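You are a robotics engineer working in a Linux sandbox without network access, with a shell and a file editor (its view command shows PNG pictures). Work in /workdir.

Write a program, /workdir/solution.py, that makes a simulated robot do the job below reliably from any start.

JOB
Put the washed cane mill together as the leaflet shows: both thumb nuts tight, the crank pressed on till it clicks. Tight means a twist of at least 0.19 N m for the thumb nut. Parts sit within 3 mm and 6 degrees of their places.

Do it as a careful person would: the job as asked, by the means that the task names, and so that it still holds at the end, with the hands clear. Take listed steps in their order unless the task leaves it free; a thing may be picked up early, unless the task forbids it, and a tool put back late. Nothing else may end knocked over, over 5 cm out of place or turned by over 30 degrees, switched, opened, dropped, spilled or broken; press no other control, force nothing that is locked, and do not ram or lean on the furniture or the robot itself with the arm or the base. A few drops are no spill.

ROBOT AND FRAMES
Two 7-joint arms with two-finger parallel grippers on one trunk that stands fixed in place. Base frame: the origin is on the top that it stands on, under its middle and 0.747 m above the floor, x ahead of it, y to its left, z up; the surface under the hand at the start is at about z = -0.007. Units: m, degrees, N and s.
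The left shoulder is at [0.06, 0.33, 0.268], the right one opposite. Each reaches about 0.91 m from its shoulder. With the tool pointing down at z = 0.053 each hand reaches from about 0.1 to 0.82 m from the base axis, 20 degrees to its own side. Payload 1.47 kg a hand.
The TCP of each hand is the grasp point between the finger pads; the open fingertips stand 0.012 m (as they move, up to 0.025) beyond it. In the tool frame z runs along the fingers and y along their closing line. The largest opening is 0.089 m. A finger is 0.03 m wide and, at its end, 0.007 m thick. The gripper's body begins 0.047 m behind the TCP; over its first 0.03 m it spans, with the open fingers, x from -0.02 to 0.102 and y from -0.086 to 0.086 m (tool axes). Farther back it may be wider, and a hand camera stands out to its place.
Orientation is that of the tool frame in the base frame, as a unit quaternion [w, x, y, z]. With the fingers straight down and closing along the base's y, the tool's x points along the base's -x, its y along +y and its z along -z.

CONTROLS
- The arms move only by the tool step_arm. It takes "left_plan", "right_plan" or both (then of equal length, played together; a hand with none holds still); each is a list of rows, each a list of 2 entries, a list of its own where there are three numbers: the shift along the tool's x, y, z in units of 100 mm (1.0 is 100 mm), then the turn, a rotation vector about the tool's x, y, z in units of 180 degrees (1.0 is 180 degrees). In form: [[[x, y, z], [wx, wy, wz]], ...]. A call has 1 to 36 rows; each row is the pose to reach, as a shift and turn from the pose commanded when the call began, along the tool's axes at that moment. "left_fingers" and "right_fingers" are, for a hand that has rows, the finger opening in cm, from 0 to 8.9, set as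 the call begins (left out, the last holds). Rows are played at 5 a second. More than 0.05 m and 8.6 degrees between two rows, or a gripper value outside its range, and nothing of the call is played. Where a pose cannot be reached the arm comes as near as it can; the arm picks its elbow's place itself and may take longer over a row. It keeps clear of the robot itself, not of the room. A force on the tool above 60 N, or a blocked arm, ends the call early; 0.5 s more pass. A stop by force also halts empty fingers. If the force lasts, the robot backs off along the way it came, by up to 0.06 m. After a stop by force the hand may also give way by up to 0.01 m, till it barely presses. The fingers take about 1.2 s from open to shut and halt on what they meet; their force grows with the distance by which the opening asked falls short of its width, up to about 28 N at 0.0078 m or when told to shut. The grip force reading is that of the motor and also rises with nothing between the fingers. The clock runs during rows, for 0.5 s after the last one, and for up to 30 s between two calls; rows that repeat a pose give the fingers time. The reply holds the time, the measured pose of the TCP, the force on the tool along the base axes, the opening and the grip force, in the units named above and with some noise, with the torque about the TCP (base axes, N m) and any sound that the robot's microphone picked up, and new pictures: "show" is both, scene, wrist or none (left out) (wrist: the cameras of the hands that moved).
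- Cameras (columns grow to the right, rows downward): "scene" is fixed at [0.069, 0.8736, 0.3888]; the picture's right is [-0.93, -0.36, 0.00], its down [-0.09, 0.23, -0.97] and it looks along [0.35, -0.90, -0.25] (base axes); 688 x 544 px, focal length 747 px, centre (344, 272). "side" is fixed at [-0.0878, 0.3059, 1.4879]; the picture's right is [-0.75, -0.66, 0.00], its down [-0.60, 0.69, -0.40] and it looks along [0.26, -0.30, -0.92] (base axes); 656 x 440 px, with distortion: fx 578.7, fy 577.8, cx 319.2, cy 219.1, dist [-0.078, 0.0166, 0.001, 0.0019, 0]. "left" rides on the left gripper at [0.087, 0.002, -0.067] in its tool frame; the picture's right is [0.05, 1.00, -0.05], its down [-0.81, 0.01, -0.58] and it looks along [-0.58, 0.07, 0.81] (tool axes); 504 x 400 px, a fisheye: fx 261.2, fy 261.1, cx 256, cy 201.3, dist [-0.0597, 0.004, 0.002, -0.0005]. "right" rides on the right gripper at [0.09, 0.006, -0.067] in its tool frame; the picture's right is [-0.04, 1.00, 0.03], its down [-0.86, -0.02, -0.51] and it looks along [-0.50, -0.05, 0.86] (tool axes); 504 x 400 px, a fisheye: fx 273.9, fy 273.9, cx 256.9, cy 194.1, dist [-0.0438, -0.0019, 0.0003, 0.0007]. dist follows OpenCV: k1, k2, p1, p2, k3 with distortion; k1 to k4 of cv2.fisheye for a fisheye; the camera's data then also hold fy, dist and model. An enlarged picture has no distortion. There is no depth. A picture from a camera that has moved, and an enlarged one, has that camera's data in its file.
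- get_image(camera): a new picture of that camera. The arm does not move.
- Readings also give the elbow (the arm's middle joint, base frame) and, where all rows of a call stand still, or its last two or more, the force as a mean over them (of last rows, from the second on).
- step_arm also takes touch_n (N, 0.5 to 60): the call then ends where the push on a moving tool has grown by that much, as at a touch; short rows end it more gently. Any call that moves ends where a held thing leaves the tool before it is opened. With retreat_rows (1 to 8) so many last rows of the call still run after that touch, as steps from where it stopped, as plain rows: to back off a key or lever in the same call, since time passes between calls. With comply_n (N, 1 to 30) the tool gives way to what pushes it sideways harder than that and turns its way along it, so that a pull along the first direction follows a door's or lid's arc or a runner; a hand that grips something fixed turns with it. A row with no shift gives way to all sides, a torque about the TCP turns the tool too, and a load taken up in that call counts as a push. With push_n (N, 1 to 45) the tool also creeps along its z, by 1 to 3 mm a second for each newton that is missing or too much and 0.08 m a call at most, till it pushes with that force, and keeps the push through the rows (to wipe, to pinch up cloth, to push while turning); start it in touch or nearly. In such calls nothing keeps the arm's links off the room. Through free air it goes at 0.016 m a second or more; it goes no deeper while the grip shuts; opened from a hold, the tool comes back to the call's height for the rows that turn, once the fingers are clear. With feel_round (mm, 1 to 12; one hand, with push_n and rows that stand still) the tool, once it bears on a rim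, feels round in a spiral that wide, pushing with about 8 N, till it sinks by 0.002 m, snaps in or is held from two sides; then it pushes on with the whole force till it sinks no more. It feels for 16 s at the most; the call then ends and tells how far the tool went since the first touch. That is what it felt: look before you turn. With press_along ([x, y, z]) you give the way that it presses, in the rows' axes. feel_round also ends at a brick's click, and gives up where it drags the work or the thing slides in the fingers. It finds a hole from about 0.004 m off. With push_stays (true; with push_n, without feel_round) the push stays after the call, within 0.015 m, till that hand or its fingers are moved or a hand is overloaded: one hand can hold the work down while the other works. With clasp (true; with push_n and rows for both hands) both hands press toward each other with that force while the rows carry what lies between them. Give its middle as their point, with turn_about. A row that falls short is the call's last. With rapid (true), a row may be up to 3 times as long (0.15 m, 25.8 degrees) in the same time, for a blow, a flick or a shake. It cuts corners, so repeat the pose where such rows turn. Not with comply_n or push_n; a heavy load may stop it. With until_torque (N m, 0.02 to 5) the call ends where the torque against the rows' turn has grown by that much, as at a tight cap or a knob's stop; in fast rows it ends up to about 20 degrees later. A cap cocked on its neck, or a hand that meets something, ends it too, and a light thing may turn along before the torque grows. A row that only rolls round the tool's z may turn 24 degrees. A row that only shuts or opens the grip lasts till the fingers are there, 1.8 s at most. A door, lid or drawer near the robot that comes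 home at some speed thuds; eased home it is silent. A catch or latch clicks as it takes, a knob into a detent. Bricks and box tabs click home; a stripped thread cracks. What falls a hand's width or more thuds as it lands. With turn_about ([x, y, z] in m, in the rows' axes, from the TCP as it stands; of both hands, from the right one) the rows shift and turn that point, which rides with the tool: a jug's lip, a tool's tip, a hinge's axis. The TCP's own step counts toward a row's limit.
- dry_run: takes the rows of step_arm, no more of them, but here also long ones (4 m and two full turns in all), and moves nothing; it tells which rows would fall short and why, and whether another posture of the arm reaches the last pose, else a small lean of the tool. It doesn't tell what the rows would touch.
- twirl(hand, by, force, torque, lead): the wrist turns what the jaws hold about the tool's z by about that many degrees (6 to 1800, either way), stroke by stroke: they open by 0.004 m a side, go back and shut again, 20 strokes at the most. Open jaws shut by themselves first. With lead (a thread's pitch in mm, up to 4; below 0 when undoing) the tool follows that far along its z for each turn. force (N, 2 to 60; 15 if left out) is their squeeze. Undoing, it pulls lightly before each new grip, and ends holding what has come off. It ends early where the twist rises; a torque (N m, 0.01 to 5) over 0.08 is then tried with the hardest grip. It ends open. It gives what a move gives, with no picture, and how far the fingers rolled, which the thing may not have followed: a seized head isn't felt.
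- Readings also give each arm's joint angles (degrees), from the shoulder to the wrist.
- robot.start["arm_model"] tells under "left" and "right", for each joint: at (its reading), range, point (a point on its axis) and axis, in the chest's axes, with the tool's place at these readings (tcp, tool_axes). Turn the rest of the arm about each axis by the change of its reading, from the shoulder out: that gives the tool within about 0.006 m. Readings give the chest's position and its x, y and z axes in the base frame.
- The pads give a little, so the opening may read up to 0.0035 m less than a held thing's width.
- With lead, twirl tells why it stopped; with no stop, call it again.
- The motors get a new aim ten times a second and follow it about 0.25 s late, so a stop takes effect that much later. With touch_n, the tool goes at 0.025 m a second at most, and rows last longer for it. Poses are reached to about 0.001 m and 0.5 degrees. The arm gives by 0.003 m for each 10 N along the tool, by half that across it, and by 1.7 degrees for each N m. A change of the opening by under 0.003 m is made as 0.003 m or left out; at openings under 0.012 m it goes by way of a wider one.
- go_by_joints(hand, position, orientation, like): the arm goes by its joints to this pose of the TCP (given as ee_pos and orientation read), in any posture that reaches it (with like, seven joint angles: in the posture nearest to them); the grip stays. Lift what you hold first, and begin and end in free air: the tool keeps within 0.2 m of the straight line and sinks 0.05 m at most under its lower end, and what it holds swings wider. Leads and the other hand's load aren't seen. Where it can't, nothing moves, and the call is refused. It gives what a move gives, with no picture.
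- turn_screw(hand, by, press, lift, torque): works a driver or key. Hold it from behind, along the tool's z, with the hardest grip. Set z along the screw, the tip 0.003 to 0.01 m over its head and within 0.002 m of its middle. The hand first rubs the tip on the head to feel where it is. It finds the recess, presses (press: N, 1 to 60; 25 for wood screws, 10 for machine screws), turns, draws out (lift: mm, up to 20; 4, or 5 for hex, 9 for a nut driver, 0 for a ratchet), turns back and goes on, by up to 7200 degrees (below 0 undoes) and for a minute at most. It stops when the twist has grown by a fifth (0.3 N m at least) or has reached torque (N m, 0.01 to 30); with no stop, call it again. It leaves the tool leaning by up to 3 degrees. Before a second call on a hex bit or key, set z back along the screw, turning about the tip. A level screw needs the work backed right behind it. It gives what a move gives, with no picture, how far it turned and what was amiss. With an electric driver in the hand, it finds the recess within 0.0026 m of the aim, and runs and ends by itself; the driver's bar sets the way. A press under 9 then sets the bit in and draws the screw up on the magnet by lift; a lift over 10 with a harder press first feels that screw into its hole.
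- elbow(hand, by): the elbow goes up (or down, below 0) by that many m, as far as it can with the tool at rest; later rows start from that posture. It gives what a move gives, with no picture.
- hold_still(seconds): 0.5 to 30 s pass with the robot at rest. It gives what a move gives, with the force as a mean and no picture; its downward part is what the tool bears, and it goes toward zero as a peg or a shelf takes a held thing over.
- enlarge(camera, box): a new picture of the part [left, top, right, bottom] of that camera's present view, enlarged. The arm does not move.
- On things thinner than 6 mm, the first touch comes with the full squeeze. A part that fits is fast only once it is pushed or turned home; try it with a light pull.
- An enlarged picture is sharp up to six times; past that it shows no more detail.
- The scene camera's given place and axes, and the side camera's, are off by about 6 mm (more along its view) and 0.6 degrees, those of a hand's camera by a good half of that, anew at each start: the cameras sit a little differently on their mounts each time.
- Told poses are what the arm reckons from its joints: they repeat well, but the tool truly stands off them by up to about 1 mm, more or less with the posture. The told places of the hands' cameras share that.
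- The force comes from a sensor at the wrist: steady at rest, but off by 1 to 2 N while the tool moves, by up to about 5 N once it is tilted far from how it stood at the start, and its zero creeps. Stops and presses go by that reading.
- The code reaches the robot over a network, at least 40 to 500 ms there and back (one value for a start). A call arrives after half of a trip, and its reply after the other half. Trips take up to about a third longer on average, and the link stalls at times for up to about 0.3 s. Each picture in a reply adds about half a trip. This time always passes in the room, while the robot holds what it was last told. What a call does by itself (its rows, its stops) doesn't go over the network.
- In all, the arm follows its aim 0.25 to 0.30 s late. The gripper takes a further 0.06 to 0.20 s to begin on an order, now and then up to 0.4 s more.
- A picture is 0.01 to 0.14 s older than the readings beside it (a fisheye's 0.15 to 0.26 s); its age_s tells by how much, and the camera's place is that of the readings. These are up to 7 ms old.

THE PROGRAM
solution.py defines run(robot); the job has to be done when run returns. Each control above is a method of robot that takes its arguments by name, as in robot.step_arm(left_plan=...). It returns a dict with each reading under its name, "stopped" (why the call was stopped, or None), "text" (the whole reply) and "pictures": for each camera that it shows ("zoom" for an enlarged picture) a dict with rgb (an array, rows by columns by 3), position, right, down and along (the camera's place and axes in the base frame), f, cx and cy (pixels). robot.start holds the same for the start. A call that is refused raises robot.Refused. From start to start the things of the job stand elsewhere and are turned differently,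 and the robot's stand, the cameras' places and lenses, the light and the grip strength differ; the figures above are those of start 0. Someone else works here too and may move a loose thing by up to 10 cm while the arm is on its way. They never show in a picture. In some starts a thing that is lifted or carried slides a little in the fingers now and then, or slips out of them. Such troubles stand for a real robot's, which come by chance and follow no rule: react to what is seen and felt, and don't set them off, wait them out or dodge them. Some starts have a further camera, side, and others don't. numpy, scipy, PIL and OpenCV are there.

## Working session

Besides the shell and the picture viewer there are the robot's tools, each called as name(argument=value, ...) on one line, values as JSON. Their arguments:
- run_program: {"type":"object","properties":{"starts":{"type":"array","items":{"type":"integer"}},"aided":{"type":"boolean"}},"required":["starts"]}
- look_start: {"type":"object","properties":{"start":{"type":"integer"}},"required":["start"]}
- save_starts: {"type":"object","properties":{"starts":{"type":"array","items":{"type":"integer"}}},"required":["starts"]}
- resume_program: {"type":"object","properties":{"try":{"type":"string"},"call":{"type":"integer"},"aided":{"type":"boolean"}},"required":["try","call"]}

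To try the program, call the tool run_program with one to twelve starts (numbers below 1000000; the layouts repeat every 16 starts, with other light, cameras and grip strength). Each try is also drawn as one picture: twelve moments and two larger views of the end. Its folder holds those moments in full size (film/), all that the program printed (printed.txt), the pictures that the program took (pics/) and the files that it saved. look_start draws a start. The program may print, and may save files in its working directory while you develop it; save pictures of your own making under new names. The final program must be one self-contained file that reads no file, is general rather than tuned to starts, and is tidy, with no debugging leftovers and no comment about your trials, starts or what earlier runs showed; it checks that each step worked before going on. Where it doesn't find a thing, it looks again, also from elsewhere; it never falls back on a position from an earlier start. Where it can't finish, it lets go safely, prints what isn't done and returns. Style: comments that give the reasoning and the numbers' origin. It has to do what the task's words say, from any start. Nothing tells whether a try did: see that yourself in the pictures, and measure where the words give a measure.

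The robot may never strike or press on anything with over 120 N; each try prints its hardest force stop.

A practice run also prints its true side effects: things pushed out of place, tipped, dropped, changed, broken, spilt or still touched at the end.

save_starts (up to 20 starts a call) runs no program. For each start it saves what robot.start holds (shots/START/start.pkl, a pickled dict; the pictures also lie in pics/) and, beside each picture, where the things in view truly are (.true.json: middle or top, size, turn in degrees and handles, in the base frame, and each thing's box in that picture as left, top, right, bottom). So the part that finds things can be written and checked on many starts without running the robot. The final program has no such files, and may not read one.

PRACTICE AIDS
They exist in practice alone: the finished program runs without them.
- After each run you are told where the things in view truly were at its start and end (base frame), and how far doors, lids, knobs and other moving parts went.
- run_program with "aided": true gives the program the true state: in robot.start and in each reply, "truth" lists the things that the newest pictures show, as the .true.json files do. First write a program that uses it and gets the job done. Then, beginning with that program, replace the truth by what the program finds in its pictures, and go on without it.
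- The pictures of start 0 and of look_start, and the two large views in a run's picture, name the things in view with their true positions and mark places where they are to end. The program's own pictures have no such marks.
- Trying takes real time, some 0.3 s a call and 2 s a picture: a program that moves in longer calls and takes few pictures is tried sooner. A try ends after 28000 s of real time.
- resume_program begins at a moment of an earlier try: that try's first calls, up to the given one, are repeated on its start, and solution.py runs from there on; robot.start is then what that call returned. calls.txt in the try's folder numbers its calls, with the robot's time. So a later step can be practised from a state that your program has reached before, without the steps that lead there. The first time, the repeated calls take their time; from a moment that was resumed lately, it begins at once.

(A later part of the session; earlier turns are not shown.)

```bash
cd /workdir && cat src/h_plan.py
```

```text
# ----------------------------------------------------------------------------
# Choosing grasps. Costs have no unit: 1 is a slight drawback, such as a tool
# that leans by 45 degrees.
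# ----------------------------------------------------------------------------

GAP = 0.003         # the open fingers pass this far off each side: three times what the cameras err by
HOP = 4.0           # the cost of setting a part down and taking it up anew
STEEPEST = 62       # leaning further, the wrist comes down on the table
RISES = np.array([0, 4, 9, 16, 25, 37, 52, 70, 92, 118, 150]) * MM


def spins(count):
    return np.array([turn(Z, 360 * i / count) for i in range(count)])


class Grasp:
    """The tool's pose in the part's frame. Turned round a part's own axis, it counts as the same grasp."""

    def __init__(self, grip, T, width, cost=0.0, final=True):
        self.grip, self.T, self.width, self.cost, self.final = grip, T, width, cost, final and grip.serves_to_fit(T)
        self.hand = hand_balls(round(width / MM), round(GAP / MM))


def turning_spots(kind, part, frame, width):
    """Offsets and depths at which a hand with these axes just clears the table in two of the part's rests.
    Parts that are lower than the pads are wide can be turned over only so."""
    hand, hull = hand_balls(round(width / MM), round(GAP / MM)), apply(invert(frame), part.world(part.shape.hull))
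    ups = [up for rest in kind.rests + kind.falls for up in (rest @ spins(1 if kind.turns == 1 else 2) @ frame)[:, 2, :3]
           if angle(up, -Z) < STEEPEST and abs(up[1]) < 0.5]
    for pair in map(np.array, itertools.combinations(np.unique(np.round(ups, 4), axis=0), 2)):
        if abs(np.linalg.det(pair[:, ::2])) > 0.5:
            heights = (pair @ hull.T).min(1) - (pair @ hand[:, :3].T - hand[:, 3]).min(1)
            for margins in itertools.product((0.0002, 0.001), repeat=2):
                yield (np.linalg.solve(pair[:, ::2], heights + margins) + (0, fingertip(width))) / MM


@functools.cache
def grasps_for(kind, size):
    """Every way of laying the pads on a grip's patch: from all round its closing line, off centre, deep and shallow."""
    part, found = Body(kind.shape, np.eye(4), size), []
    for grip in kind.grips:
        width, centre = grip.width * size * MM, part.world(grip.corners.mean(0))
        patch = part.world(list(itertools.product(*(np.unique(np.linspace(a, b, 12)) for a, b in grip.corners.T))))
        hand = hand_balls(round(width / MM), 1)
        for degrees, flip in itertools.product(range(0, 360, 15), (0, 180) if kind.turns == 1 else (0,)):
            frame = shift(centre) @ turn(grip.closing, degrees) @ swing(Y, grip.closing) @ turn(Z, flip)
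            q = apply(invert(frame), patch) / MM
            end = q[:, 2].max()
            depths = [depth for depth in (-2.5, 0, 2, 4.5, 8) if depth < end - 3] + [end - 1.5, end + 4]
            for firm, spots in ((True, itertools.product((0, -5.5, 5.5, -11, 11), depths)), (False, turning_spots(kind, part, frame, width))):
                for offset, depth in spots:
                    borne = q[(np.abs(q[:, 0] - offset) < 14) & (q[:, 2] < depth)]
                    T = frame @ shift((offset * MM, 0, depth * MM - fingertip(width)))
                    holds = len(borne) > len(q) / 4 if firm else len(borne) > 1 and borne[:, 2].min() < depth - 1.5
                    if holds and np.all(part.distance(apply(T, hand[:, :3])) > hand[:, 3] - 0.0003):
                        # A long line of contact keeps the part from pivoting, and a deep one from shooting out.
                        shallow = max(8 - (depth - borne[:, 2].min()), 0)
                        cost = grip.cost + abs(offset) / 12 + 8 / norm(np.ptp(borne, axis=0)) + shallow / 3 + depth / 200
                        found.append(Grasp(grip, T, width, cost, final=firm))
    return found


class Stop:
    """A pose that the part has on its way. Of the poses that look the same, any will do."""

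    def __init__(self, T, turns, final=False):
        self.T, self.poses, self.final = T, T @ spins(turns), final


# The cost of a whole route, and its first leg: the arm takes the part with its tool at `tool` and brings it to `stop`.
Carry = collections.namedtuple("Carry", "cost planner arm grasp tool stop", defaults=[None] * 5)


def cheapest(carries):
    return min(carries, key=lambda carry: carry.cost, default=Carry(np.inf))


class Planner:
    """Finds the cheapest way for one part. Hands always come down and go up plumb, however the tool leans."""

    def __init__(self, crew, part, *ignored):
        self.scene, self.arms, self.part = crew.scene, crew.arms, part
        self.bodies = self.scene.bodies(part, *ignored)
        self.tippy = [other for other in self.scene.loose() if other in self.bodies and other.middle[2] > other.bottom + 0.032]
        # Teeth are brought into step later, by a slight turn of the wrist.
        self.turns = part.kind.turns if part.kind.turns in (1, 2) else 24

    def lift(self, T):
        return max(self.scene.ceiling - Part(self.part.kind, T, self.part.size).bottom, 0.06)

    def rough_costs(self, arm, stop, tools, hand):
        """What can be told at a glance: the lean, whether the arm is about long enough, and the table."""
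        lean, flange = angle(tools[..., :3, 2], -Z), tools[..., :3, 3] - WRIST_BACK * tools[..., :3, 2] - arm.shoulder
        within = (lean < STEEPEST) & (norm(flange + self.lift(stop.T) * Z) < 0.71) & (norm(flange[..., :2]) > 0.15)
        above = (tools[..., 2, :3] @ np.swapaxes(hand[..., :3], -1, -2) - hand[..., None, :, 3]).min(-1) + tools[..., 2, 3] > self.scene.level
        above &= tools[..., 2, :] @ arm.mount[:, 3] > self.scene.level + 0.015
        return np.where(within & above & (np.abs(tools[..., 2, 1]) < 0.5), (lean / (20 if stop.final else 45)) ** 2, np.inf)

    def costs(self, arm, stop, grasp, slack=0.0):
        """The cost of this grasp at each of the stop's poses; endless where it can't be had. Slack lessens the clearances."""
        tools, lift, placed = stop.poses @ grasp.T, self.lift(stop.T), Body(self.part.shape, stop.T, self.part.size)
        hand = grasp.hand - (0, 0, 0, slack)
        costs = self.rough_costs(arm, stop, tools, hand)
        for rises, bodies in ((RISES[:1], self.bodies), (RISES[:7], [placed]), (RISES[RISES < lift], self.bodies)):
            live = np.isfinite(costs)
            if not live.any():
                return costs
            swept = apply(tools[live], hand[:, :3]) + rises[:, None, None, None] * Z
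            room = self.scene.room(swept, hand[:, 3], bodies, enough=0.008)
            costs[live] += np.where(room.min(0) < 0, np.inf, 0)
        costs[live] += 2 * (1 - room.mean(0) / 0.008)
        # What stands tall on a small foot falls at the least touch.
        costs[live] += 5 * (1 - self.scene.room(swept, hand[:, 3], self.tippy, enough=0.012, table=False).min(0) / 0.012)
        ends = np.array([tools[live], shift(lift * Z) @ tools[live]])
        joints, easy, _ = arm.posture(ends)
        middles, radii = arm.balls(ends, grasp.width, GAP)
        elbow_room, camera_room = arm.elbow_room(middles, radii), self.scene.room(middles[..., -7:, :], radii[-7:], self.bodies)
        free = easy & (np.minimum(elbow_room, camera_room) > 0.001 - 1.5 * slack)
        costs[live] += 2 * (1 - camera_room.min(0) / 0.01)
        costs[live] += np.where(free.all(0), ((joints[0] / [300, 1e3, 1e3, 1e3, 100, 1e3, 250]) ** 2).sum(-1), np.inf)
        # The robot may refuse to come close to itself. And what went wrong once is likely to again.
        costs[live] += np.maximum(1 - elbow_room.min(0) / 0.03, 0) + np.maximum(joints[0, :, 3] - 172, 0) / 7
        for T in arm.shunned:
            costs[live] += 3 * np.maximum(1 - norm(((ends[1] - T) @ arm.mount)[:, :3, 3]) / 0.12, 0)
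        # The camera should have a free line to the part.
        sight = np.linspace((tools[live] @ arm.mount)[:, :3, 3], placed.middle, 9, axis=1)[:, :-2]
        costs[live] += np.minimum(-self.scene.room(sight, 0.01, self.bodies, enough=0) / 0.01, 1)
        return costs

    def has_headroom(self, stop):
        """Whether the part itself passes the loose ones. Neighbours often touch, so it may graze them."""
        skin = Body(self.part.shape, stop.T, self.part.size).world(self.part.shape.skin)
        loose = [body for body in self.bodies if body in self.scene.parts and not body.fitted]
        return self.scene.room(skin + np.arange(0.006, 0.15, 0.006)[:, None, None] * Z, 0.0, loose).min() > -0.0012

    def resting_stops(self, rests=None, above=0.0):
        """Ways to lay the part on the bare table, or just above it: at the freest spot in easy reach of each arm, and of both."""
        scene, part = self.scene, self.part
        spots = np.array([(x, y, scene.level + 0.004) for x in np.arange(0.1, 0.66, 0.02) for y in np.arange(-0.7, 0.7, 0.02)])
        spots = spots[[scene.on_table(spot, border=100) for spot in spots]]
        room = np.min([body.distance(spots, within=0.2) for body in scene.bodies()], axis=0) - part.radius
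        stretch = np.array([np.abs(norm((spots - arm.shoulder)[:, :2]) - 0.4) for arm in self.arms])
        chosen = {np.argmax(np.where(room > 0.005, np.minimum(room, 0.09) - 2 * off ** 2, -9)) for off in (*stretch, stretch.max(0))}
        stops = []
        for spot, rest in itertools.product(spots[list(chosen)], rests or part.kind.rests):
            for heading in range(0, 1 if rest[2, 2] > 0.999 and self.turns > 2 else 360, 45):
                lying = Body(part.shape, turn(Z, heading) @ rest, part.size)
                foot = np.r_[lying.middle[:2], lying.world(part.shape.hull)[:, 2].min()]
                stops.append(Stop(shift(np.r_[spot[:2], scene.level + above] - foot) @ lying.T, self.turns))
        return stops

    def route(self, ends, between=()):
        """The first carry of the cheapest chain that leads to one of the ends.

        All grasps begin with their rough costs; only those on the route that looks best are examined, till it holds."""
        start = Stop(shift(max(self.scene.level - self.part.bottom, 0) * Z) @ self.part.T, self.turns)
        grasps, stops = grasps_for(self.part.kind, self.part.size), [start, *between, *ends]
        poses, own = np.array([grasp.T for grasp in grasps]), np.array([grasp.cost + HOP for grasp in grasps])
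        hands, final = np.array([grasp.hand for grasp in grasps]), np.array([grasp.final for grasp in grasps])
        table = np.full((len(stops), len(self.arms), len(grasps)), np.inf)
        for row, stop in zip(table, stops):
            if self.has_headroom(stop):
                tools = stop.poses @ poses[:, None]
                row[:] = [np.where(final | (not stop.final), self.rough_costs(arm, stop, tools, hands).min(1), np.inf) for arm in self.arms]
        carries, examined = np.array([(table + row + own).min((1, 2)) for row in table]), {}
        while len(examined) < 4000:
            total, before = dijkstra(carries, indices=0, return_predecessors=True)
            way = [len(stops) - len(ends) + np.argmin(total[-len(ends):])]
            if np.isinf(total[way[0]]):
                break
            while way[0]:
                way.insert(0, before[way[0]])
            used = [(s, *np.unravel_index(np.argmin(table[a] + table[b] + own), table.shape[1:]))
                    for a, b in itertools.pairwise(way) for s in (a, b)]
            self.used, self.examined, self.stops = used, examined, stops  #D
            if all(key in examined for key in used):
                _, a, g = used[0]
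                return Carry(total[way[-1]], self, self.arms[a], grasps[g], examined[used[0]] @ grasps[g].T, stops[way[1]])
            for s, a, g in set(used) - set(examined):
                costs = self.costs(self.arms[a], stops[s], grasps[g])
                table[s, a, g], examined[s, a, g] = costs.min(), stops[s].poses[costs.argmin()]
                carries[s] = carries[:, s] = (table + table[s] + own).min((1, 2))
        return Carry(np.inf)
```

```bash
cd /workdir && cat src/j_job.py
```

```text
# ----------------------------------------------------------------------------
# The job
# ----------------------------------------------------------------------------

HOVER = 0.007       # the last look is taken this far above the first possible touch
GENTLY = 6          # newtons: with the overshoot, just under the 10 that make a part pivot between the pads
FIRMLY = 16         # for a part that its seat already guides; the pads hold about 20
CARRIES = 10        # a step is given up after so many
# A part finds its hole from 0.6 mm off. One camera errs mostly along its line of sight, so the tries (mm) spread that way.
TRIES = ((0, 0), (1, 0), (-1, 0), (2, 0), (-2, 0), (0.5, 0.9), (0.5, -0.9), (-0.5, 0.9), (-0.5, -0.9),
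         (1.5, 0.9), (1.5, -0.9), (-1.5, 0.9), (-1.5, -0.9), (3, 0), (-3, 0))
PITCH = 1.25        # mm: the studs are M8
TIGHT = 0.32        # N m: the 0.19 asked for, and twice the 0.06 by which the wrist's reading scatters in a grip


class Job(Crew):
    def __init__(self, robot):
        super().__init__(robot)
        self.steps = leaflet()

    def goal(self, step):
        mill = self.scene.mill
        return pose(mill.T[:3, :3], mill.world(step.place))

    def choose(self, step):
        """The next carry toward this step: straight to its place, by way of the table, or to clear the way."""
        planners = [Planner(self, part) for part in self.scene.loose() if part.kind is step.kind]
        if not planners:
            raise Trouble(f"no {step.kind.name} is to be seen")
        goal = Stop(self.goal(step), planners[0].turns, final=True)
        carry = cheapest(planner.route([goal]) for planner in planners)
        if carry.cost > 2 * HOP + 2:
            for planner in planners:
                self.locate(planner.part, self.views_round(planner.part, (-120, 0, 120)))
            carry = cheapest(planner.route([goal], planner.resting_stops()) for planner in planners)
        rests = step.kind.rests + step.kind.falls
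        if not carry.arm:
            # It may have to be turned over by stages, or be brought into the open just as it lies.
            carry = cheapest(planner.route([goal], planner.resting_stops([*rests, planner.part.attitude])) for planner in planners)
        for rest, planner in itertools.product(rests, planners):
            if not carry.arm and rest[2, 2] > planner.part.T[2, 2] + 0.4:
                # In turning a low part over, the pads meet the table before it does. So it is let go 6 mm above it.
                carry = planner.route(planner.resting_stops([rest], above=0.006), planner.resting_stops([planner.part.attitude]))
        if carry.arm:
            return carry
        wanted = planners[0].part
        ends = np.vstack([Body(wanted.shape, T, wanted.size).world(wanted.shape.skin) for T in (wanted.T, goal.T)])
        for other in sorted(set(self.scene.loose()) - {wanted}, key=lambda other: other.distance(ends).min())[:4]:
            without, mover = Planner(self, wanted, other), Planner(self, other)
            if without.route([goal], without.resting_stops()).arm and (carry := mover.route(mover.resting_stops())).arm:
                return carry
        raise Trouble(f"the fingers can't get at the {step.kind.name}")

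    def locate(self, part, views):
        """Fits a part that lies on the table to close pictures; returns the move from its former pose."""
        before, middle = part.T, part.middle
        if not (views := self.scene.showing(part, views, 0.4)):
            return np.eye(4)
        self.scene.likeness(part, views, give=(0.004, 0.004, 0.001))
        log('locate', part.kind.name, part.likeness, part.seen, (part.middle - middle) / MM, 'tilt', angle(part.T[:3, 2], Z), 'z', (part.bottom - self.scene.level) / MM)  #D
        if (twin := self.scene.true_twin(part, views)) is not part and twin.likeness > LIKELY:
            self.scene.parts[self.scene.parts.index(part)] = twin
            raise Trouble(f"the {part.kind.name} looks different from near by")
        if part.likeness < FAINT:
            raise Lost(part, "isn't where it was seen")
        part.square_up()
        if part.kind.turns in (1, 2):
            return part.T @ invert(before)
        return shift(part.middle - middle) @ swing(before[:3, 2], part.T[:3, 2], middle)

    def take(self, carry):
        scene, part, arm, grasp, tool = self.scene, carry.planner.part, carry.arm, carry.grasp, carry.tool
        lift = carry.planner.lift(part.T)
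        arm.settle(grasp.width + 2 * GAP)
        self.travel(arm, shift(lift * Z) @ tool)
        arm.settle()
        self.review(arm, part.middle, part)
        # The last look comes with the pads' corners 15 mm above the part's top: someone may have moved it till then.
        tips = apply(tool, fingertip(grasp.width) * Z)[2] - 0.016 * abs(tool[2, 0])
        for height in (lift, min(part.world(part.shape.skin)[:, 2].max() + 0.015 - tips, lift)):
            if height < lift:
                arm.move(shift(height * Z) @ tool)
            tool = self.locate(part, [arm.close_up(part)]) @ tool
            if norm(turn_vector(tool @ invert(carry.tool))) > 6:
                raise Trouble(f"the {part.kind.name} lies otherwise than it seemed")
        # The part has been seen better than when the grasp was chosen: the hand may have to stay a little higher.
        rises = np.arange(0, 0.0021, 0.0005)
        room = scene.room(apply(tool, grasp.hand[:, :3]) + rises[:, None, None] * Z, grasp.hand[:, 3], scene.bodies(part))
        arm.shunned.append(shift(lift * Z) @ tool)
        if room.max() < -0.0003:
            raise Trouble(f"there is less room round the {part.kind.name} than it seemed")
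        tool = shift(rises[np.argmax(room >= -0.0003)] * Z) @ tool
        arm.move(shift((height - 0.008) * Z) @ tool)
        if arm.feel_down(tool, GENTLY, step=0.004):
            log('touch at pick', (arm.T[:3, 3] - tool[:3, 3]) / MM)  #D
            if arm.T[2, 3] > tool[2, 3] + 0.002:
                raise Trouble(f"the fingers met something on the way to the {part.kind.name}")
            tool = shift(0.001 * Z) @ arm.aim
            arm.move(tool)
        arm.settle(0)
        log('closed', arm.width / MM, 'for', grasp.width / MM, arm.force)  #D
        if not -0.004 < arm.width - grasp.width < 0.003:
            arm.settle(max(arm.width, grasp.width) + 2 * GAP)
            raise Lost(part, "isn't between the fingers")
        arm.shunned.pop()
        # The pads have centred the part and squared it up, so it sits as planned.
        arm.held, arm.hold, arm.grasp = part, invert(tool) @ part.T, grasp
        arm.rise(lift)
        self.measure_hold(arm)

    def measure_hold(self, arm):
        """Sees how the part sits in the hand. It can slide along the pads and pivot round their closing line."""
        part = arm.held
        view = arm.close_up(part)
        before, axes, pivot = arm.T @ arm.hold, arm.T[:3, :3], part.world(arm.grasp.grip.corners.mean(0))

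        def tried(move):
            trial = Part(part.kind, move @ before, part.size)
            self.scene.likeness(trial, [view], 0.003, (0.002, 0.0004, 0.001), (1, 3, 2), axes, instead_of=part)
            return trial

        best = tried(np.eye(4))
        if best.likeness < LIKELY:
            moves = [shift(axes @ (x, 0, z)) for x in (-0.005, 0, 0.005) for z in (-0.005, 0, 0.005, 0.01)]
            moves += [turn(axes[:, 1], degrees, pivot) for degrees in np.arange(-45, 46, np.degrees(0.005 / part.radius))]
            best = max(map(tried, moves), key=lambda trial: trial.likeness)
        log('hold', best.likeness, best.seen, (best.middle - part.middle) @ axes / MM, turn_vector(best.T @ invert(before)) @ axes)  #D
        if best.likeness > FAINT:
            part.T, arm.hold = best.T, invert(arm.T) @ best.T

    def held_costs(self, arm, stops, slack):
        """The costs of these stops' poses for the held part, as it sits in the fingers now."""
        planner, grasp = Planner(self, arm.held), Grasp(arm.grasp.grip, invert(arm.hold), arm.grasp.width)
        return np.concatenate([planner.costs(arm, stop, grasp, slack) for stop in stops])

    def best_pose(self, arm, stops, slack=0.0012):
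        costs = self.held_costs(arm, stops, slack)
        if np.isinf(costs.min()):
            raise Refusal(f"the {arm.held.kind.name} can't be put there as it is held")
        return np.concatenate([stop.poses for stop in stops])[costs.argmin()]

    def bring(self, arm, stops, slack=0.0012):
        """Carries the held part to above the best of these stops, and returns the pose that it is to have there."""
        T = self.best_pose(arm, stops, slack)
        self.travel(arm, shift(Planner(self, arm.held).lift(T) * Z) @ T @ invert(arm.hold))
        arm.settle()
        self.measure_hold(arm)
        self.review(arm, T[:3, 3], arm.held)
        return self.best_pose(arm, [Stop(T, 1)], slack)

    def let_go(self, arm):
        part, arm.held = arm.held, None
        arm.settle(arm.grasp.width + 2 * GAP)
        return part

    def set_down(self, arm, stops, slack=0.002):
        T = self.bring(arm, stops, slack)
        arm.move(shift(0.012 * Z) @ T @ invert(arm.hold))
        self.measure_hold(arm)
        arm.move(shift(0.004 * Z) @ T @ invert(arm.hold))
        if not arm.feel_down(shift(-0.014 * Z) @ T @ invert(arm.hold), 3):
            raise Trouble(f"nothing bears the {arm.held.kind.name}")
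        log('down', (arm.held.T[:3, 3] - T[:3, 3]) / MM, arm.force)  #D
        part = self.let_go(arm)
        part.T = shift((self.scene.level - part.bottom) * Z) @ part.T
        self.withdraw(arm)

    def withdraw(self, arm):
        height = self.scene.ceiling - min(arm.T[2, 3] - 0.03, arm.held.bottom if arm.held else np.inf)
        if height > 0.003:
            arm.rise(height)

    def as_seen(self, arm, step, T):
        """The arm stands up to a millimetre off its readings, and its camera with it.
        So the place is found again in that camera, from the mill round it."""
        scene = self.scene
        plate = next(s for s in self.steps if s.kind is TOP_PLATE)
        on_plate = plate.part and step.kind in (BUSH, CRANK)
        host, nominal = (plate.part, self.goal(plate)) if on_plate else (scene.mill, scene.mill.T)
        seen, view = Part(host.kind, nominal, host.size), arm.look(ball(T[:3, 3], 0.065))
        support = fit(seen, [view], scene.bodies(host), 0.003, (0.001, 0.001, 0.0005), (0.15, 0.15, 0.3))
        log('host', support, seen.seen, ((seen.T @ invert(nominal) @ T)[:3, 3] - T[:3, 3]) / MM)  #D
        return seen.T @ invert(nominal) @ T if support > 0.45 and seen.seen > 50 else T

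    def fit_part(self, arm, step, stop):
        scene, part, aside = self.scene, arm.held, np.zeros(3)
        if step.kind is SHORT_ROLLER:
            # Its teeth must meet the gaps of the middle roller's, and its body passes those by only a millimetre.
            middle = next(s.part for s in self.steps if s.kind is LONG_ROLLER)
            stop = Stop(stop.T @ turn(Z, 180 / TEETH - bearing(middle.T[:3, 0] @ scene.mill.T[:3, :3])), TEETH, final=True)
            aside = 0.004 * np.sign(step.place[0]) * scene.mill.T[:3, 0]
        T = self.bring(arm, [stop])
        above = shift((step.rims[0] * part.size * MM + HOVER) * Z)
        arm.move(shift(aside + (part.T[2, 3] - T[2, 3]) * Z) @ T @ invert(arm.hold))
        arm.move(shift(aside) @ above @ T @ invert(arm.hold))
        arm.sounds = ""
        place = self.insert(arm, step, T)
        if step.kind is NUT:
            self.screw_on(arm, place)
        elif step.kind is CRANK:
            self.press_on(arm, place)
        else:
            self.let_go(arm)
            arm.rise(0.035)
            if not self.sits(part, place, [arm.close_up(part)]):
                self.withdraw(arm)
                if not self.sits(part, place, self.views_round(part)):
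                    raise Trouble(f"the {part.kind.name} sits askew") if part.likeness > FAINT else Lost(part, "fell out")
        # From here on, the drawing tells its place better than the pictures do.
        part.T = pose((swing(part.T[:3, 2], T[:3, 2]) @ part.T)[:3, :3], T[:3, 3])
        step.part, part.fitted = part, True
        self.withdraw(arm)

    def lower(self, arm, place, home, unloaded):
        """Goes down while the part still sinks, since a chamfer often gives way just as the touch ends the move.
        The hand yields to sideways force, whose friction would hold the part up."""
        before = np.inf
        while home < arm.held.T[2, 3] < before - 0.0004:
            before, (x, y, _) = arm.held.T[2, 3], GIVE * (arm.force - unloaded)
            arm.feel_down(shift((x, y, place[2, 3] - 0.002 - before)) @ arm.aim, GENTLY)
            log('in', (0, 0), (arm.held.T[:3, 3] - place[:3, 3]) @ np.array([np.cross(Z, arm.T[:3, 1]), arm.T[:3, 1], Z]).T / MM, (arm.force - unloaded) @ arm.T[:3, :3])  #D

    def twists(self, arm, T):
        """Up to four turns of 15 degrees, the way that the hand has more room for, round the held part's axis."""
        heading = bearing((arm.held.T @ invert(T))[:3, 0])
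        free = np.isfinite(self.held_costs(arm, [Stop(turn(Z, heading, T[:3, 3]) @ T, 24)], 0.001))
        count, way = max((np.cumprod(free[way::way][:4]).sum(), way) for way in (1, -1))
        return (turn(Z, 15 * way, arm.held.T[:3, 3]) for _ in range(count))

    def insert(self, arm, step, T):
        """Lowers the held part into its place, which it returns. Where it meets a rim, it tries again close by."""
        part = arm.held
        rims = T[2, 3] + step.rims * part.size * MM
        clear = rims[0] + 0.003
        for x, y in TRIES:
            self.measure_hold(arm)
            place, across = self.as_seen(arm, step, self.best_pose(arm, [Stop(T, 1)], 0.002)), arm.T[:3, 1]
            arm.move(shift((x * np.cross(Z, across) + y * across) * MM + (clear - T[2, 3]) * Z) @ place @ invert(arm.hold))
            log('try', (x, y))  #D
            home, unloaded = place[2, 3] + step.proud * MM, arm.force
            self.lower(arm, place, home, unloaded)
            # Twisting takes up the friction, so that a round part slides down its chamfer.
            # Besides, a bush isn't quite round: it binds in its hole over 35 degrees of a quarter turn.
            for twist in () if step.kind.turns else self.twists(arm, T):
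                if part.T[2, 3] > home:
                    log('twist')  #D
                    arm.press(4, unloaded, twist @ arm.aim)
                    self.lower(arm, place, home, unloaded)
            # Once its seat guides it, a part may be pushed harder. In a snug seat it creeps down by a millimetre a push.
            before = rims[0] - 0.005
            while (place[2, 3] - 0.001 if step.snug else home) < part.T[2, 3] < before - 0.0005:
                before = part.T[2, 3]
                arm.press(FIRMLY, unloaded)
                log('firm', (before - place[2, 3]) / MM, (part.T[2, 3] - place[2, 3]) / MM)  #D
                self.lower(arm, place, home, unloaded)
            # The hand may also have got down because the part gave way in the fingers.
            self.measure_hold(arm)
            if part.T[2, 3] < home + 0.0007 and angle(part.T[:3, 2], Z) < 5:
                return place
            # A bush stays on its axle for the next try: wedged in the top plate, it could lift that off the studs.
            clear = min(rims[rims > part.T[2, 3] - 0.004], default=rims[0]) + 0.003
            arm.rise(clear - (arm.aim @ arm.hold)[2, 3])
        raise Trouble(f"the {step.kind.name} won't go in")

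    def screw_on(self, arm, place):
        """Turns the nut down till the wrist feels it tight. One that binds early or never bites is taken off again."""
        nut, arm.held = arm.held, None
        if norm(arm.hold[:2, 3]) > 0.001 or angle(arm.hold[:3, 2], -Z) > 2:
            # It has shifted in the fingers, but the wrist has to turn round the stud.
            arm.settle(arm.grasp.width + 2 * GAP)
            arm.hold = invert(arm.grasp.T)
            tool = pose(place[:3, :3], nut.T[:3, 3]) @ arm.grasp.T
            arm.move(turn(Z, bearing(arm.T[:3, 0]) - bearing(tool[:3, 0]), tool[:3, 3]) @ tool)
        set_on = arm.aim  #D
        rolled = 0
        while True:
            reply = arm.call("twirl", hand=arm.side, by=720, force=15, torque=TIGHT, lead=PITCH)
            rolled, proud = rolled + reply["fingers rolled"], (arm.T @ arm.hold)[2, 3] - place[2, 3]
            log('twirl', reply['stopped'], rolled, ((arm.T @ arm.hold)[:3, 3] - place[:3, 3]) / MM, arm.sounds)  #D
            if reply["stopped"] or proud < -0.003 or rolled > 3600:
                break
        if "torque asked for" in (reply["stopped"] or "") and proud < 0.003:
            nut.T = place
            return
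        for _ in range(int(rolled // 720) + 2):
            arm.call("twirl", hand=arm.side, by=-720, force=25, lead=-PITCH)
            log('undo', arm.width, (arm.T[2, 3] - set_on[2, 3]) / MM)  #D
            if arm.width < arm.grasp.width + GAP:
                arm.held = nut
                raise Trouble("the thumb nut didn't run down its thread")
        raise Stuck("a thumb nut neither gets tight nor comes off")

    def press_on(self, arm, place):
        """The pads would slide on the hub before the catch takes, so the shut fingertips press on its top."""
        crank = self.let_go(arm)
        arm.rise(0.04)
        arm.settle(0)
        on_top = pose((swing(arm.aim[:3, 2], -Z) @ arm.aim)[:3, :3], place[:3, 3] + (HUB * crank.size * MM + fingertip(0)) * Z)
        # The arm gives by up to 0.8 mm a newton, so it has to aim deep. Catches take 42 N at the most.
        for force in (20, 32, 44, 53):
            arm.move(shift(0.008 * Z) @ on_top)
            arm.feel_down(shift(-0.045 * Z) @ on_top, force, step=0.0015)
            arm.aim = arm.T
            log('press', force, (arm.T[:3, 3] - on_top[:3, 3]) / MM, arm.sounds, arm.force)  #D
            if "snap" in arm.sounds or "click" in arm.sounds:
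                break
        else:
            self.withdraw(arm)
            self.sits(crank, place, self.views_round(crank))
            raise Trouble("the crank didn't click") if crank.likeness > FAINT else Lost(crank, "fell off")
        crank.fitted = True
        if not any(self.attempt(self.clear_hands, functools.partial(self.set_crank, arm, crank, place)) for _ in range(3)):
            raise Stuck("the crank has clicked, but isn't seen to stand as the leaflet shows")

    def set_crank(self, arm, crank, place):
        """Looks at the fitted crank, and turns it by its hub if it doesn't point the right way."""
        if self.sits(crank, place, self.views_round(crank)):
            return
        end = place @ arm.grasp.T
        start = turn(Z, bearing(crank.T[:3, 0] @ place[:3, :3]), place[:3, 3]) @ end
        self.travel(arm, shift(0.08 * Z) @ start)
        arm.settle(arm.grasp.width + 4 * GAP)
        arm.move(shift(0.025 * Z) @ start)
        if not arm.feel_down(start, GENTLY, step=0.004):
            arm.settle(0)
            arm.play(line(arm.aim, end, 0.002, 2), until_torque=0.3)
            arm.settle(arm.grasp.width + 4 * GAP)
        self.withdraw(arm)
        if not self.sits(crank, place, self.views_round(crank)):
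            raise Trouble("the crank doesn't point to the right post")

    def views_round(self, part, sides=(-50, 50)):
        front = -self.scene.mill.T[:3, 1]
        return [self.stand_over(part.middle, 0.38, Z + 0.6 * turn(Z, side)[:3, :3] @ front).close_up(part) for side in sides]

    def sits(self, part, place, views):
        """Whether the pictures show the part in its place, with a margin to the job's 3 mm and 6 degrees."""
        if self.scene.likeness(part, views, give=(0.001, 0.001, 0.003), lean=(2, 2, 5)) < LIKELY and len(views) > 1:
            # It may lean in its seat, where no search of the table would find it.
            leaning = [Part(part.kind, shift(up * Z) @ turn((x, y, 0), about=place[:3, 3]) @ place, part.size)
                       for x in range(-14, 15, 7) for y in range(-14, 15, 7) for up in (0.003, 0.01)]
            best = max(part, *leaning, key=lambda trial: self.scene.likeness(trial, views, instead_of=part))
            part.T, part.likeness = best.T, best.likeness
        log('sits', part.kind.name, part.likeness, part.seen, (part.T[:3, 3] - place[:3, 3]) / MM, part.turned_from(place))  #D
        # A roller that leans by 2 degrees is 3 mm off at its teeth, and in its neighbour's way.
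        straight = angle(part.T[:3, 2], Z) < 2 if part.kind.turns == TEETH else part.turned_from(place) < 5
        return part.likeness > FAINT and norm(part.T[:3, 3] - place[:3, 3]) < 0.0028 and straight

    def advance(self, step):
        """Makes one carry toward this step."""
        self.seek()
        if not any(part.kind is step.kind for part in self.scene.loose()):
            self.survey(fallen=True)
        self.checkpoint()  #D
        carry = self.choose(step)
        log('== carry', step.name, '|', carry.planner.part.kind.name, carry.planner.part.middle / MM, carry.arm.side, 'cost', carry.cost, 'w', carry.grasp.grip.width, 'lean', angle(carry.tool[:3, 2], -Z), angle((carry.stop.T @ carry.grasp.T)[:3, 2], -Z), 'final' if carry.stop.final else carry.stop.T[:3, 3])  #D
        self.take(carry)
        if carry.stop.final:
            self.fit_part(carry.arm, step, carry.stop)
        else:
            self.set_down(carry.arm, [carry.stop])

    def clear_hands(self):
        for arm in self.arms:
            self.withdraw(arm)
            if part := arm.held:
                try:
                    self.set_down(arm, Planner(self, part).resting_stops(), slack=0.004)
                except Refusal:
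                    # It can't be laid flat as it is held, so it is lowered as it hangs.
                    self.set_down(arm, Planner(self, part).resting_stops([part.attitude], above=0.004), slack=0.004)

    def attempt(self, *actions):
        """Does these things in turn, and tells whether all went well."""
        try:
            for action in actions:
                action()
        except Trouble as trouble:
            print("Setback:", trouble)
            log('TROUBLE', trouble)  #D
            if isinstance(trouble, Lost):
                self.scene.forget(trouble.part)
            return False
        return True

    def park_both(self):
        """The arm that is further out goes first, since the other may have to swing past its place."""
        for arm in sorted(self.arms, key=lambda arm: -arm.T[1, 3] * np.sign(arm.shoulder[1])):
            self.park(arm)

    def look_round(self):
        self.park_both()
        self.find_mill()
        self.calibrate()
        self.survey()

    def assemble(self):
        if not any(self.attempt(self.look_round) for _ in range(3)):
            return
        for step in self.steps:
            for _ in range(CARRIES):
                if not step.part:
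                    self.attempt(self.clear_hands, functools.partial(self.advance, step))
            if not step.part:
                return

    def finish(self):
        if not any(self.attempt(self.clear_hands, self.park_both) for _ in range(3)):
            print("Not done: hands clear")
        for step in self.steps:
            if not step.part:
                print("Not done:", step.name)


def run(robot):
    job = Job(robot)
    try:
        job.assemble()
    except Stuck as reason:
        print("Stopped:", reason)
    finally:
        job.finish()
```

```bash
cd /workdir && cat src/f_arm.py; cat t_ch.py t_ch2.py
```

```text
# ----------------------------------------------------------------------------
# An arm with its hand and camera
# ----------------------------------------------------------------------------

# From arm_model: shoulder to elbow, elbow to wrist, the two offsets from there to the TCP,
# and the angles by which the roll joints' axes lie off the two links.
UPPER_ARM, FOREARM, WRIST_OUT, WRIST_BACK = 0.2977, 0.3512, 0.076, 0.247
UPPER_SKEW, FORE_SKEW = 10.2, 12.75
UPPER_LINK = Shape([rod(85, -80, 340)], step=20)
WIDEST = 0.089
GIVE = 0.0003       # metres that the arm gives for each newton
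DOWN = np.diag([1.0, -1, -1, 1])    # fingers down, camera toward +x


class Trouble(Exception):
    """A step did not go as planned; the caller looks again and plans anew."""


class Refusal(Trouble):
    """A move could not be begun: the robot stands as before."""


class Stuck(Exception):
    """Going on would take force."""


class Lost(Trouble):
    """A part is no longer where it was thought to be."""

    def __init__(self, part, how):
        super().__init__(f"the {part.kind.name} {how}")
        self.part = part


def fingertip(width):
    """How far the tips stand beyond the TCP: they ride on 55 mm links, from 12 mm when open to 25 mm."""
    return np.sqrt(0.055 ** 2 - (width / 2 - 0.009) ** 2) - 0.030


def camera_pose(picture):
    u, _, vt = np.linalg.svd(np.array([picture["right"], picture["down"], picture["along"]]).T)
    return pose(u @ vt, picture["position"])


@functools.cache
def finger_shape(width_mm):
    tip = fingertip(width_mm * MM) / MM
    return Shape([box((-17, 17), (width_mm / 2 - 1.5, width_mm / 2 + 9), (tip - 43, tip + 1)),
                  box((-10, 10), (width_mm / 2, width_mm / 2 + 17), (tip - 75, tip - 4))], step=10)


@functools.cache
def hand_balls(width_mm, gap_mm):
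    """The hand as balls (x, y, z, radius; tool frame, m), open by a gap on each side of a part that wide.
    The radii hold the clearance wanted: 0.7 mm at the pads, 3 mm elsewhere."""
    tip, y = fingertip(width_mm * MM) / MM, width_mm / 2 + gap_mm
    half = [(x, y + 3, tip - back, 3.7) for back in (3, 10, 18, 27, 37) for x in (-12.5, -6, 0, 6, 12.5)]
    half += [(x, y + 3, tip - 1.2, 2.4) for x in (-14.7, 14.7)]
    half += [(x, y + 8, tip - back, 7) for back in (13, 23, 33, 44) for x in (-3, 3)]
    half += [(0, y + 12, tip - 48, 12), (0, y + 26, tip - 61, 12), (0, y + 39, tip - 73, 14), (0, 50, -72, 14)]
    half += [(x, across, -59, 15) for x in (-12, 12) for across in (10, 24, 38)]
    half += [(x, across, -52, 10) for x in (-19, 19) for across in (30, 45)]
    half += [(0, 24, -78, 30), (0, 18, -105, 36), (0, 13, -135, 41), (-45, 7, -93, 16), (-45, 7, -110, 16)]
    balls = [(x, side * y, z, r) for x, y, z, r in half for side in (-1, 1)]
    balls += [(0, 0, -175, 45), (0, 0, -210, 45), (0, 0, -247, 52), (48, 0, -114, 12), (66, 0, -102, 12)]
    return np.array(balls) * MM


class Arm:
    def __init__(self, robot, side):
        self.robot, self.side = robot, side
        self.model, self.chest = robot.start["arm_model"][side], np.array(robot.start["chest position"])
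        self.shoulder = self.chest + self.model["point"][0]
        # The left arm's roll joints count the other way round.
        self.signs = np.array([1] * 7 if side == "right" else [-1, 1, -1, 1, -1, 1, -1])
        self.lens = robot.start["pictures"][side]
        self.read(robot.start)
        self.aim, self.mount = self.T, invert(self.T) @ camera_pose(self.lens)
        self.correction = np.eye(4)     # from the camera's told pose to its true one
        self.gains = np.ones(3)         # take the colour cast out of this camera's pictures
        self.parked = False
        self.shunned = []               # poses that the robot would not go to, or from which a grasp failed
        self.held = self.hold = None    # the part in the fingers, and its pose in the tool frame
        self.grasp = None
        self.sounds = ""

    def read(self, reply):
        w, x, y, z = reply[self.side + "_orientation"]
        self.T = pose(Rotation.from_quat([x, y, z, w]).as_matrix(), reply[self.side + "_ee_pos"])
        self.width = reply[self.side + "_gripper_width"]
        self.force, self.torque = np.array(reply[self.side + "_ft_force"]), np.array(reply[self.side + "_torque"])
        self.joints = self.signs * reply[self.side + "_joint angles"]
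        return reply

    def call(self, control, aim=None, **arguments):
        """Rows count from the commanded pose, which isn't told: it is kept track of as `aim`."""
        try:
            reply = self.read(getattr(self.robot, control)(**arguments))
        except self.robot.Refused as refusal:
            raise Refusal(f"{control} was refused: {refusal}") from None
        self.aim = self.T if aim is None or reply["stopped"] else aim
        self.sounds += " ".join(line for line in reply["text"].splitlines() if line.startswith("heard"))
        if self.held:
            self.held.T = self.T @ self.hold
            if "left the tool" in (reply["stopped"] or "") or self.width < 0.4 * self.grasp.width:
                part, self.held = self.held, None
                raise Lost(part, "slipped out of the fingers")
        return reply

    def posture(self, T):
        """Joint angles for tool poses with the elbow straight up, whether they are in easy reach, and points along the forearm."""
        x, z = T[..., :3, 0], T[..., :3, 2]
        wrist = flange = T[..., :3, 3] - WRIST_BACK * z - self.shoulder
        for i in range(10):
            out, length = unit(wrist * [1, 1, 0]), np.clip(norm(wrist), 0.06, UPPER_ARM + FOREARM - 1e-4)
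            rise = np.arcsin(unit(wrist)[..., 2])
            upper = rise + np.arccos((UPPER_ARM ** 2 + length ** 2 - FOREARM ** 2) / (2 * UPPER_ARM * length))
            fore = (rise - np.arccos((FOREARM ** 2 + length ** 2 - UPPER_ARM ** 2) / (2 * FOREARM * length))
                    - np.radians(FORE_SKEW))
            along, hinge = out * np.cos(fore)[..., None] + Z * np.sin(fore)[..., None], np.cross(out, Z)
            offset = unit(along - dot(along, z)[..., None] * z if i else np.cross(hinge, z))
            change = flange - WRIST_OUT * offset - wrist
            wrist = wrist + change * (0.6 if i else 1)
        bent = np.cross(z, offset)
        j2 = 90 - np.degrees(upper) - UPPER_SKEW
        j5 = np.degrees(np.arctan2(dot(np.cross(hinge, bent), along), dot(hinge, bent)))
        j7 = np.degrees(np.arctan2(dot(np.cross(offset, x), z), dot(offset, x)))
        joints = np.stack([bearing(out), j2, 0 * j2, 90 - j2 - np.degrees(fore), j5, angle(along, z), j7], -1)
        # Keep off the stretched and the folded arm, the straight wrist, the own column and the joints' ends.
        easy = ((norm(wrist) < 0.635) & (norm(wrist[..., :2]) > 0.125) & (norm(change) < 0.003)
                & np.all((joints > [-115, -90, -1, 0, -125, 13, -155]) & (joints < [115, 100, 1, 178.5, 125, 150, 155]), axis=-1))
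        elbow = UPPER_ARM * (out * np.cos(upper)[..., None] + Z * np.sin(upper)[..., None])
        return joints, easy, self.shoulder + np.array([wrist + share * (elbow - wrist) for share in (0, 0.2, 0.4, 0.6, 0.8, 1)])

    def tool_at(self, joints):
        T = pose(np.transpose(self.model["tool_axes"]), self.model["tcp"])
        for point, axis, degrees in reversed(list(zip(self.model["point"], self.model["axis"],
                                                      self.signs * joints - self.model["at"]))):
            T = turn(axis, degrees, np.array(point)) @ T
        return shift(self.chest) @ T

    def balls(self, T, width, gap=0.0):
        """Middles and radii of the balls that stand for the hand, its camera and the forearm."""
        hand = np.vstack([hand_balls(round(width / MM), round(gap / MM)), [*apply(self.mount, -0.013 * Z), 0.022]])
        forearm = np.moveaxis(self.posture(T)[2], 0, -2)
        return np.concatenate([apply(T, hand[:, :3]), forearm], axis=-2), np.r_[hand[:, 3], [0.055] * 6]

    def elbow_room(self, middles, radii):
        """The gap that such balls leave to this arm's upper link and to the other arm, which waits upright."""
        hand, upper = middles[..., :-6, :] - self.shoulder, middles[..., -1:, :] - self.shoulder
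        along = np.clip(dot(hand, upper) / UPPER_ARM ** 2, 0, 1)
        own = norm(hand - along[..., None] * upper) - radii[:-6] - 0.072
        other = norm(middles[..., :2] - self.shoulder[:2] * [1, -1]) - radii - np.where(middles[..., 2] > 0.15, 0.132, 0.07)
        return np.minimum(own.min(-1), other.min(-1))

    def held_out(self, azimuth, radius):
        return shift(self.shoulder) @ turn(Z, azimuth) @ shift((radius, 0, 0.11)) @ DOWN

    def swing_to(self, T):
        """By the joints, which also puts the elbow back up: under rows alone it drifts sideways."""
        x, y, z, w = Rotation.from_matrix(T[:3, :3]).as_quat().tolist()
        reply = self.call("go_by_joints", T, hand=self.side, position=T[:3, 3].tolist(), orientation=[w, x, y, z],
                          like=(self.signs * self.posture(T)[0]).tolist())
        if reply["stopped"]:
            raise Trouble(reply["stopped"])

    def play(self, poses, fingers=None, **options):
        if fingers is not None:
            options[self.side + "_fingers"] = float(np.clip(fingers, 0, WIDEST) * 100)
        for i in range(0, len(poses), 36):
            steps = invert(self.aim) @ np.array(poses[i:i + 36])
            rows = np.stack([steps[:, :3, 3] * 10, turn_vector(steps) / 180], axis=1)
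            reply = self.call("step_arm", self.aim @ steps[-1], **{self.side + "_plan": rows.tolist()}, **options)
            if reply["stopped"]:
                break
        return reply

    def move(self, T, **options):
        """A straight move that must get through. At 12 mm a row, a blow would end below 120 N:
        60 N at the stop, and 50 N more for the 15 mm that the arm runs on."""
        if stopped := self.play(line(self.aim, T, 0.012) + [T], **options)["stopped"]:
            raise Trouble(stopped)
        log('home', (self.T[:3, 3] - T[:3, 3]) / MM, turn_vector(self.T @ invert(T)))  #D
        if norm(self.T[:3, 3] - T[:3, 3]) > 0.005:
            self.aim = self.T
            raise Trouble("the arm fell short of its aim")
        # The arm ends some 0.4 mm off, mostly by chance, so only a share of that is put down to sag.
        self.aim = blend(T, self.T, 0.25)

    def rise(self, height):
        self.move(shift(height * Z) @ self.aim)

    def feel_down(self, T, force, step=0.001):
        """Lines up over T and creeps down to it; tells whether something pushed back on the way."""
        start = shift((self.aim - T)[2, 3] * Z) @ T
        if not np.allclose(start, self.aim, atol=[0.01, 0.01, 0.01, 0.0003]):
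            self.play(line(self.aim, start, 0.002))
        stopped = self.play(line(self.aim, T, step), touch_n=force)["stopped"]
        if stopped:
            self.aim = shift((self.T - T)[2, 3] * Z) @ T
        return bool(stopped)

    def press(self, force, unloaded, T=None):
        """Pushes plumb down, while it turns to T if that is given, and lets off again till the force reads as unloaded.
        The push leaves the aim up to 0.8 mm deeper for each newton; with no load, the aim is where the tool is."""
        rows = [self.aim] * 10 if T is None else line(self.aim, T, 0.002, 4) + [T]
        self.play(rows, push_n=force, press_along=(-self.aim[2, :3]).tolist())
        log('pressed', force, self.T[:3, 3] / MM, self.force - unloaded, self.torque)  #D
        for _ in range(12):
            if norm(load := self.force - unloaded) > 2.5:
                self.play([shift(GIVE * load) @ self.aim] * 2)
        self.aim = pose(self.aim[:3, :3], self.T[:3, 3])

    def settle(self, fingers=None):
        """Stands still till the pictures, which lag by a quarter of a second, have caught up."""
        if fingers is not None and abs(fingers - self.width) > 0.003:
            return self.play([self.aim] * 2, fingers)
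        return self.call("hold_still", self.aim, seconds=0.5)

    def look(self, points):
        """An enlarged picture that takes in these points."""
        q = apply(invert(self.T @ self.mount @ self.correction), np.asarray(points))
        off_axis = np.arctan2(norm(q[:, :2]), q[:, 2])
        bent = off_axis * np.polyval([*self.lens["dist"][::-1], 1], off_axis ** 2)
        uv = unit(q[:, :2]) * bent[:, None] * [self.lens["f"], self.lens["fy"]] + [self.lens["cx"], self.lens["cy"]]
        limit = np.array(self.lens["rgb"].shape[1::-1])
        # No use in enlarging over six times; a box that is too wide can't be undistorted.
        half = np.clip(np.ptp(uv, axis=0).max() / 2, limit[0] / 12, 170)
        middle = np.clip((uv.min(0) + uv.max(0)) / 2, half, limit - half)
        box = [int(v) for v in (*(middle - half), *(middle + half))]
        picture = self.robot.enlarge(camera=self.side, box=box)["pictures"]["zoom"]
        # The camera's pose is told with more digits than the tool's; the mount's place improves with each reading.
        told = camera_pose(picture)
        T = told @ invert(self.mount)
        self.mount = shift(0.1 * (T[:3, 3] - self.T[:3, 3]) @ T[:3, :3]) @ self.mount
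        self.T = told @ invert(self.mount)
        return View(picture, told @ self.correction, self.screens(self.T, self.width), self.gains)

    def close_up(self, body):
        return self.look(ball(body.middle, 1.15 * body.radius + 0.004))

    def faces(self, points):
        camera = self.T @ self.mount
        return angle(points - camera[:3, 3], camera[:3, 2]) < 42

    def screens(self, T, width):
        """What the arm itself puts in its camera's way: the fingers and the upper link."""
        link = shift(self.shoulder) @ swing(Z, self.posture(T)[2][-1] - self.shoulder)
        return [Body(UPPER_LINK, link), *(Body(finger_shape(round(width / MM)), T @ turn(Z, a)) for a in (0, 180))]


def ball(middle, radius):
    return middle + radius * np.vstack([np.eye(3), -np.eye(3)])


def line(A, B, step, degrees=8):
    """Rows from A to B (without A), at most a step and so many degrees apart."""
    n = int(max(norm(B[:3, 3] - A[:3, 3]) / step, norm(turn_vector(B @ invert(A))) / degrees)) + 1
    return [blend(A, B, (i + 1) / n) for i in range(n)]


from ds import *
np.set_printoptions(precision=1,suppress=True,linewidth=200)
for d in sys.argv[1:]:
    job,step=loadjob('runs/'+d,99999); sc=job.scene
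    for p in [p for p in sc.loose() if p.kind is step.kind]:
        pl=Planner(job,p); start=Stop(shift(max(sc.level-p.bottom,0)*Z)@p.T,pl.turns)
        print(d,p.middle/MM,'mill frame',sc.mill.local(p.middle),'up',p.T[2,:3].round(2),'yaw',bearing(p.T[:3,0]).round(),'bottom',((p.bottom-sc.level)/MM).round(1),'headroom',pl.has_headroom(start))
        G=grasps_for(p.kind,p.size); goal=Stop(job.goal(step),pl.turns,True)
        for arm in job.arms:
            ok=[(g,c) for g in G if np.isfinite(c:=pl.costs(arm,start,g).min())]
            fin=[(g,c) for g in G if g.final and np.isfinite(c:=pl.costs(arm,goal,g).min())]
            print(' ',arm.side,'start',len(ok),'goal',len(fin),'of',len(G),'goal headroom',pl.has_headroom(goal))
            print('   ',sorted({(round(g.grip.width),*g.T[:3,2].round(1).tolist(),*g.T[:3,0].round(0).tolist()) for g,c in fin})[:8])
from ds import *
np.set_printoptions(precision=0,suppress=True,linewidth=200)
for d in sys.argv[1:]:
    job,step=loadjob('runs/'+d,99999); sc=job.scene
    p=[p for p in sc.loose() if p.kind is step.kind][0]; pl=Planner(job,p); goal=Stop(job.goal(step),pl.turns,True)
    best={}
    for g in grasps_for(p.kind,p.size):
        T=goal.T@g.T
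        if g.final and angle(T[:3,2],-Z)<62:
            room=sc.room(apply(T,g.hand[:,:3])+RISES[:,None,None]*Z,g.hand[:,3],pl.bodies).min()
            k=(round(np.degrees(np.arcsin(g.T[1,2]))),int(np.sign(g.T[1,0])))
            if room>best.get(k,(-9,))[0]: best[k]=(room,g,T)
    print(d,goal.T[:3,3]/MM)
    for k,(room,g,T) in sorted(best.items()):
        if room<-0.004: continue
        out=[]
        for arm in job.arms:
            ends=np.array([T,shift(pl.lift(goal.T)*Z)@T]); j,e,_=arm.posture(ends); m,r=arm.balls(ends,g.width,GAP)
            fl=ends[:,:3,3]-WRIST_BACK*ends[:,:3,2]-arm.shoulder
            out+=[arm.side[0],e*1,'j4',j[0,3].round(),'j6',j[:,5],'fl',norm(fl)/MM,(norm(fl[0,:2])/MM).round(),'el',arm.elbow_room(m,r)/MM,'cam',(sc.room(m[:,-7:-6],r[-7:-6],pl.bodies).min()/MM).round(),'fore',(sc.room(m[:,-6:],r[-6:],pl.bodies).min()/MM).round(),'|']
        print(k,round(room/MM,1),*out)
```

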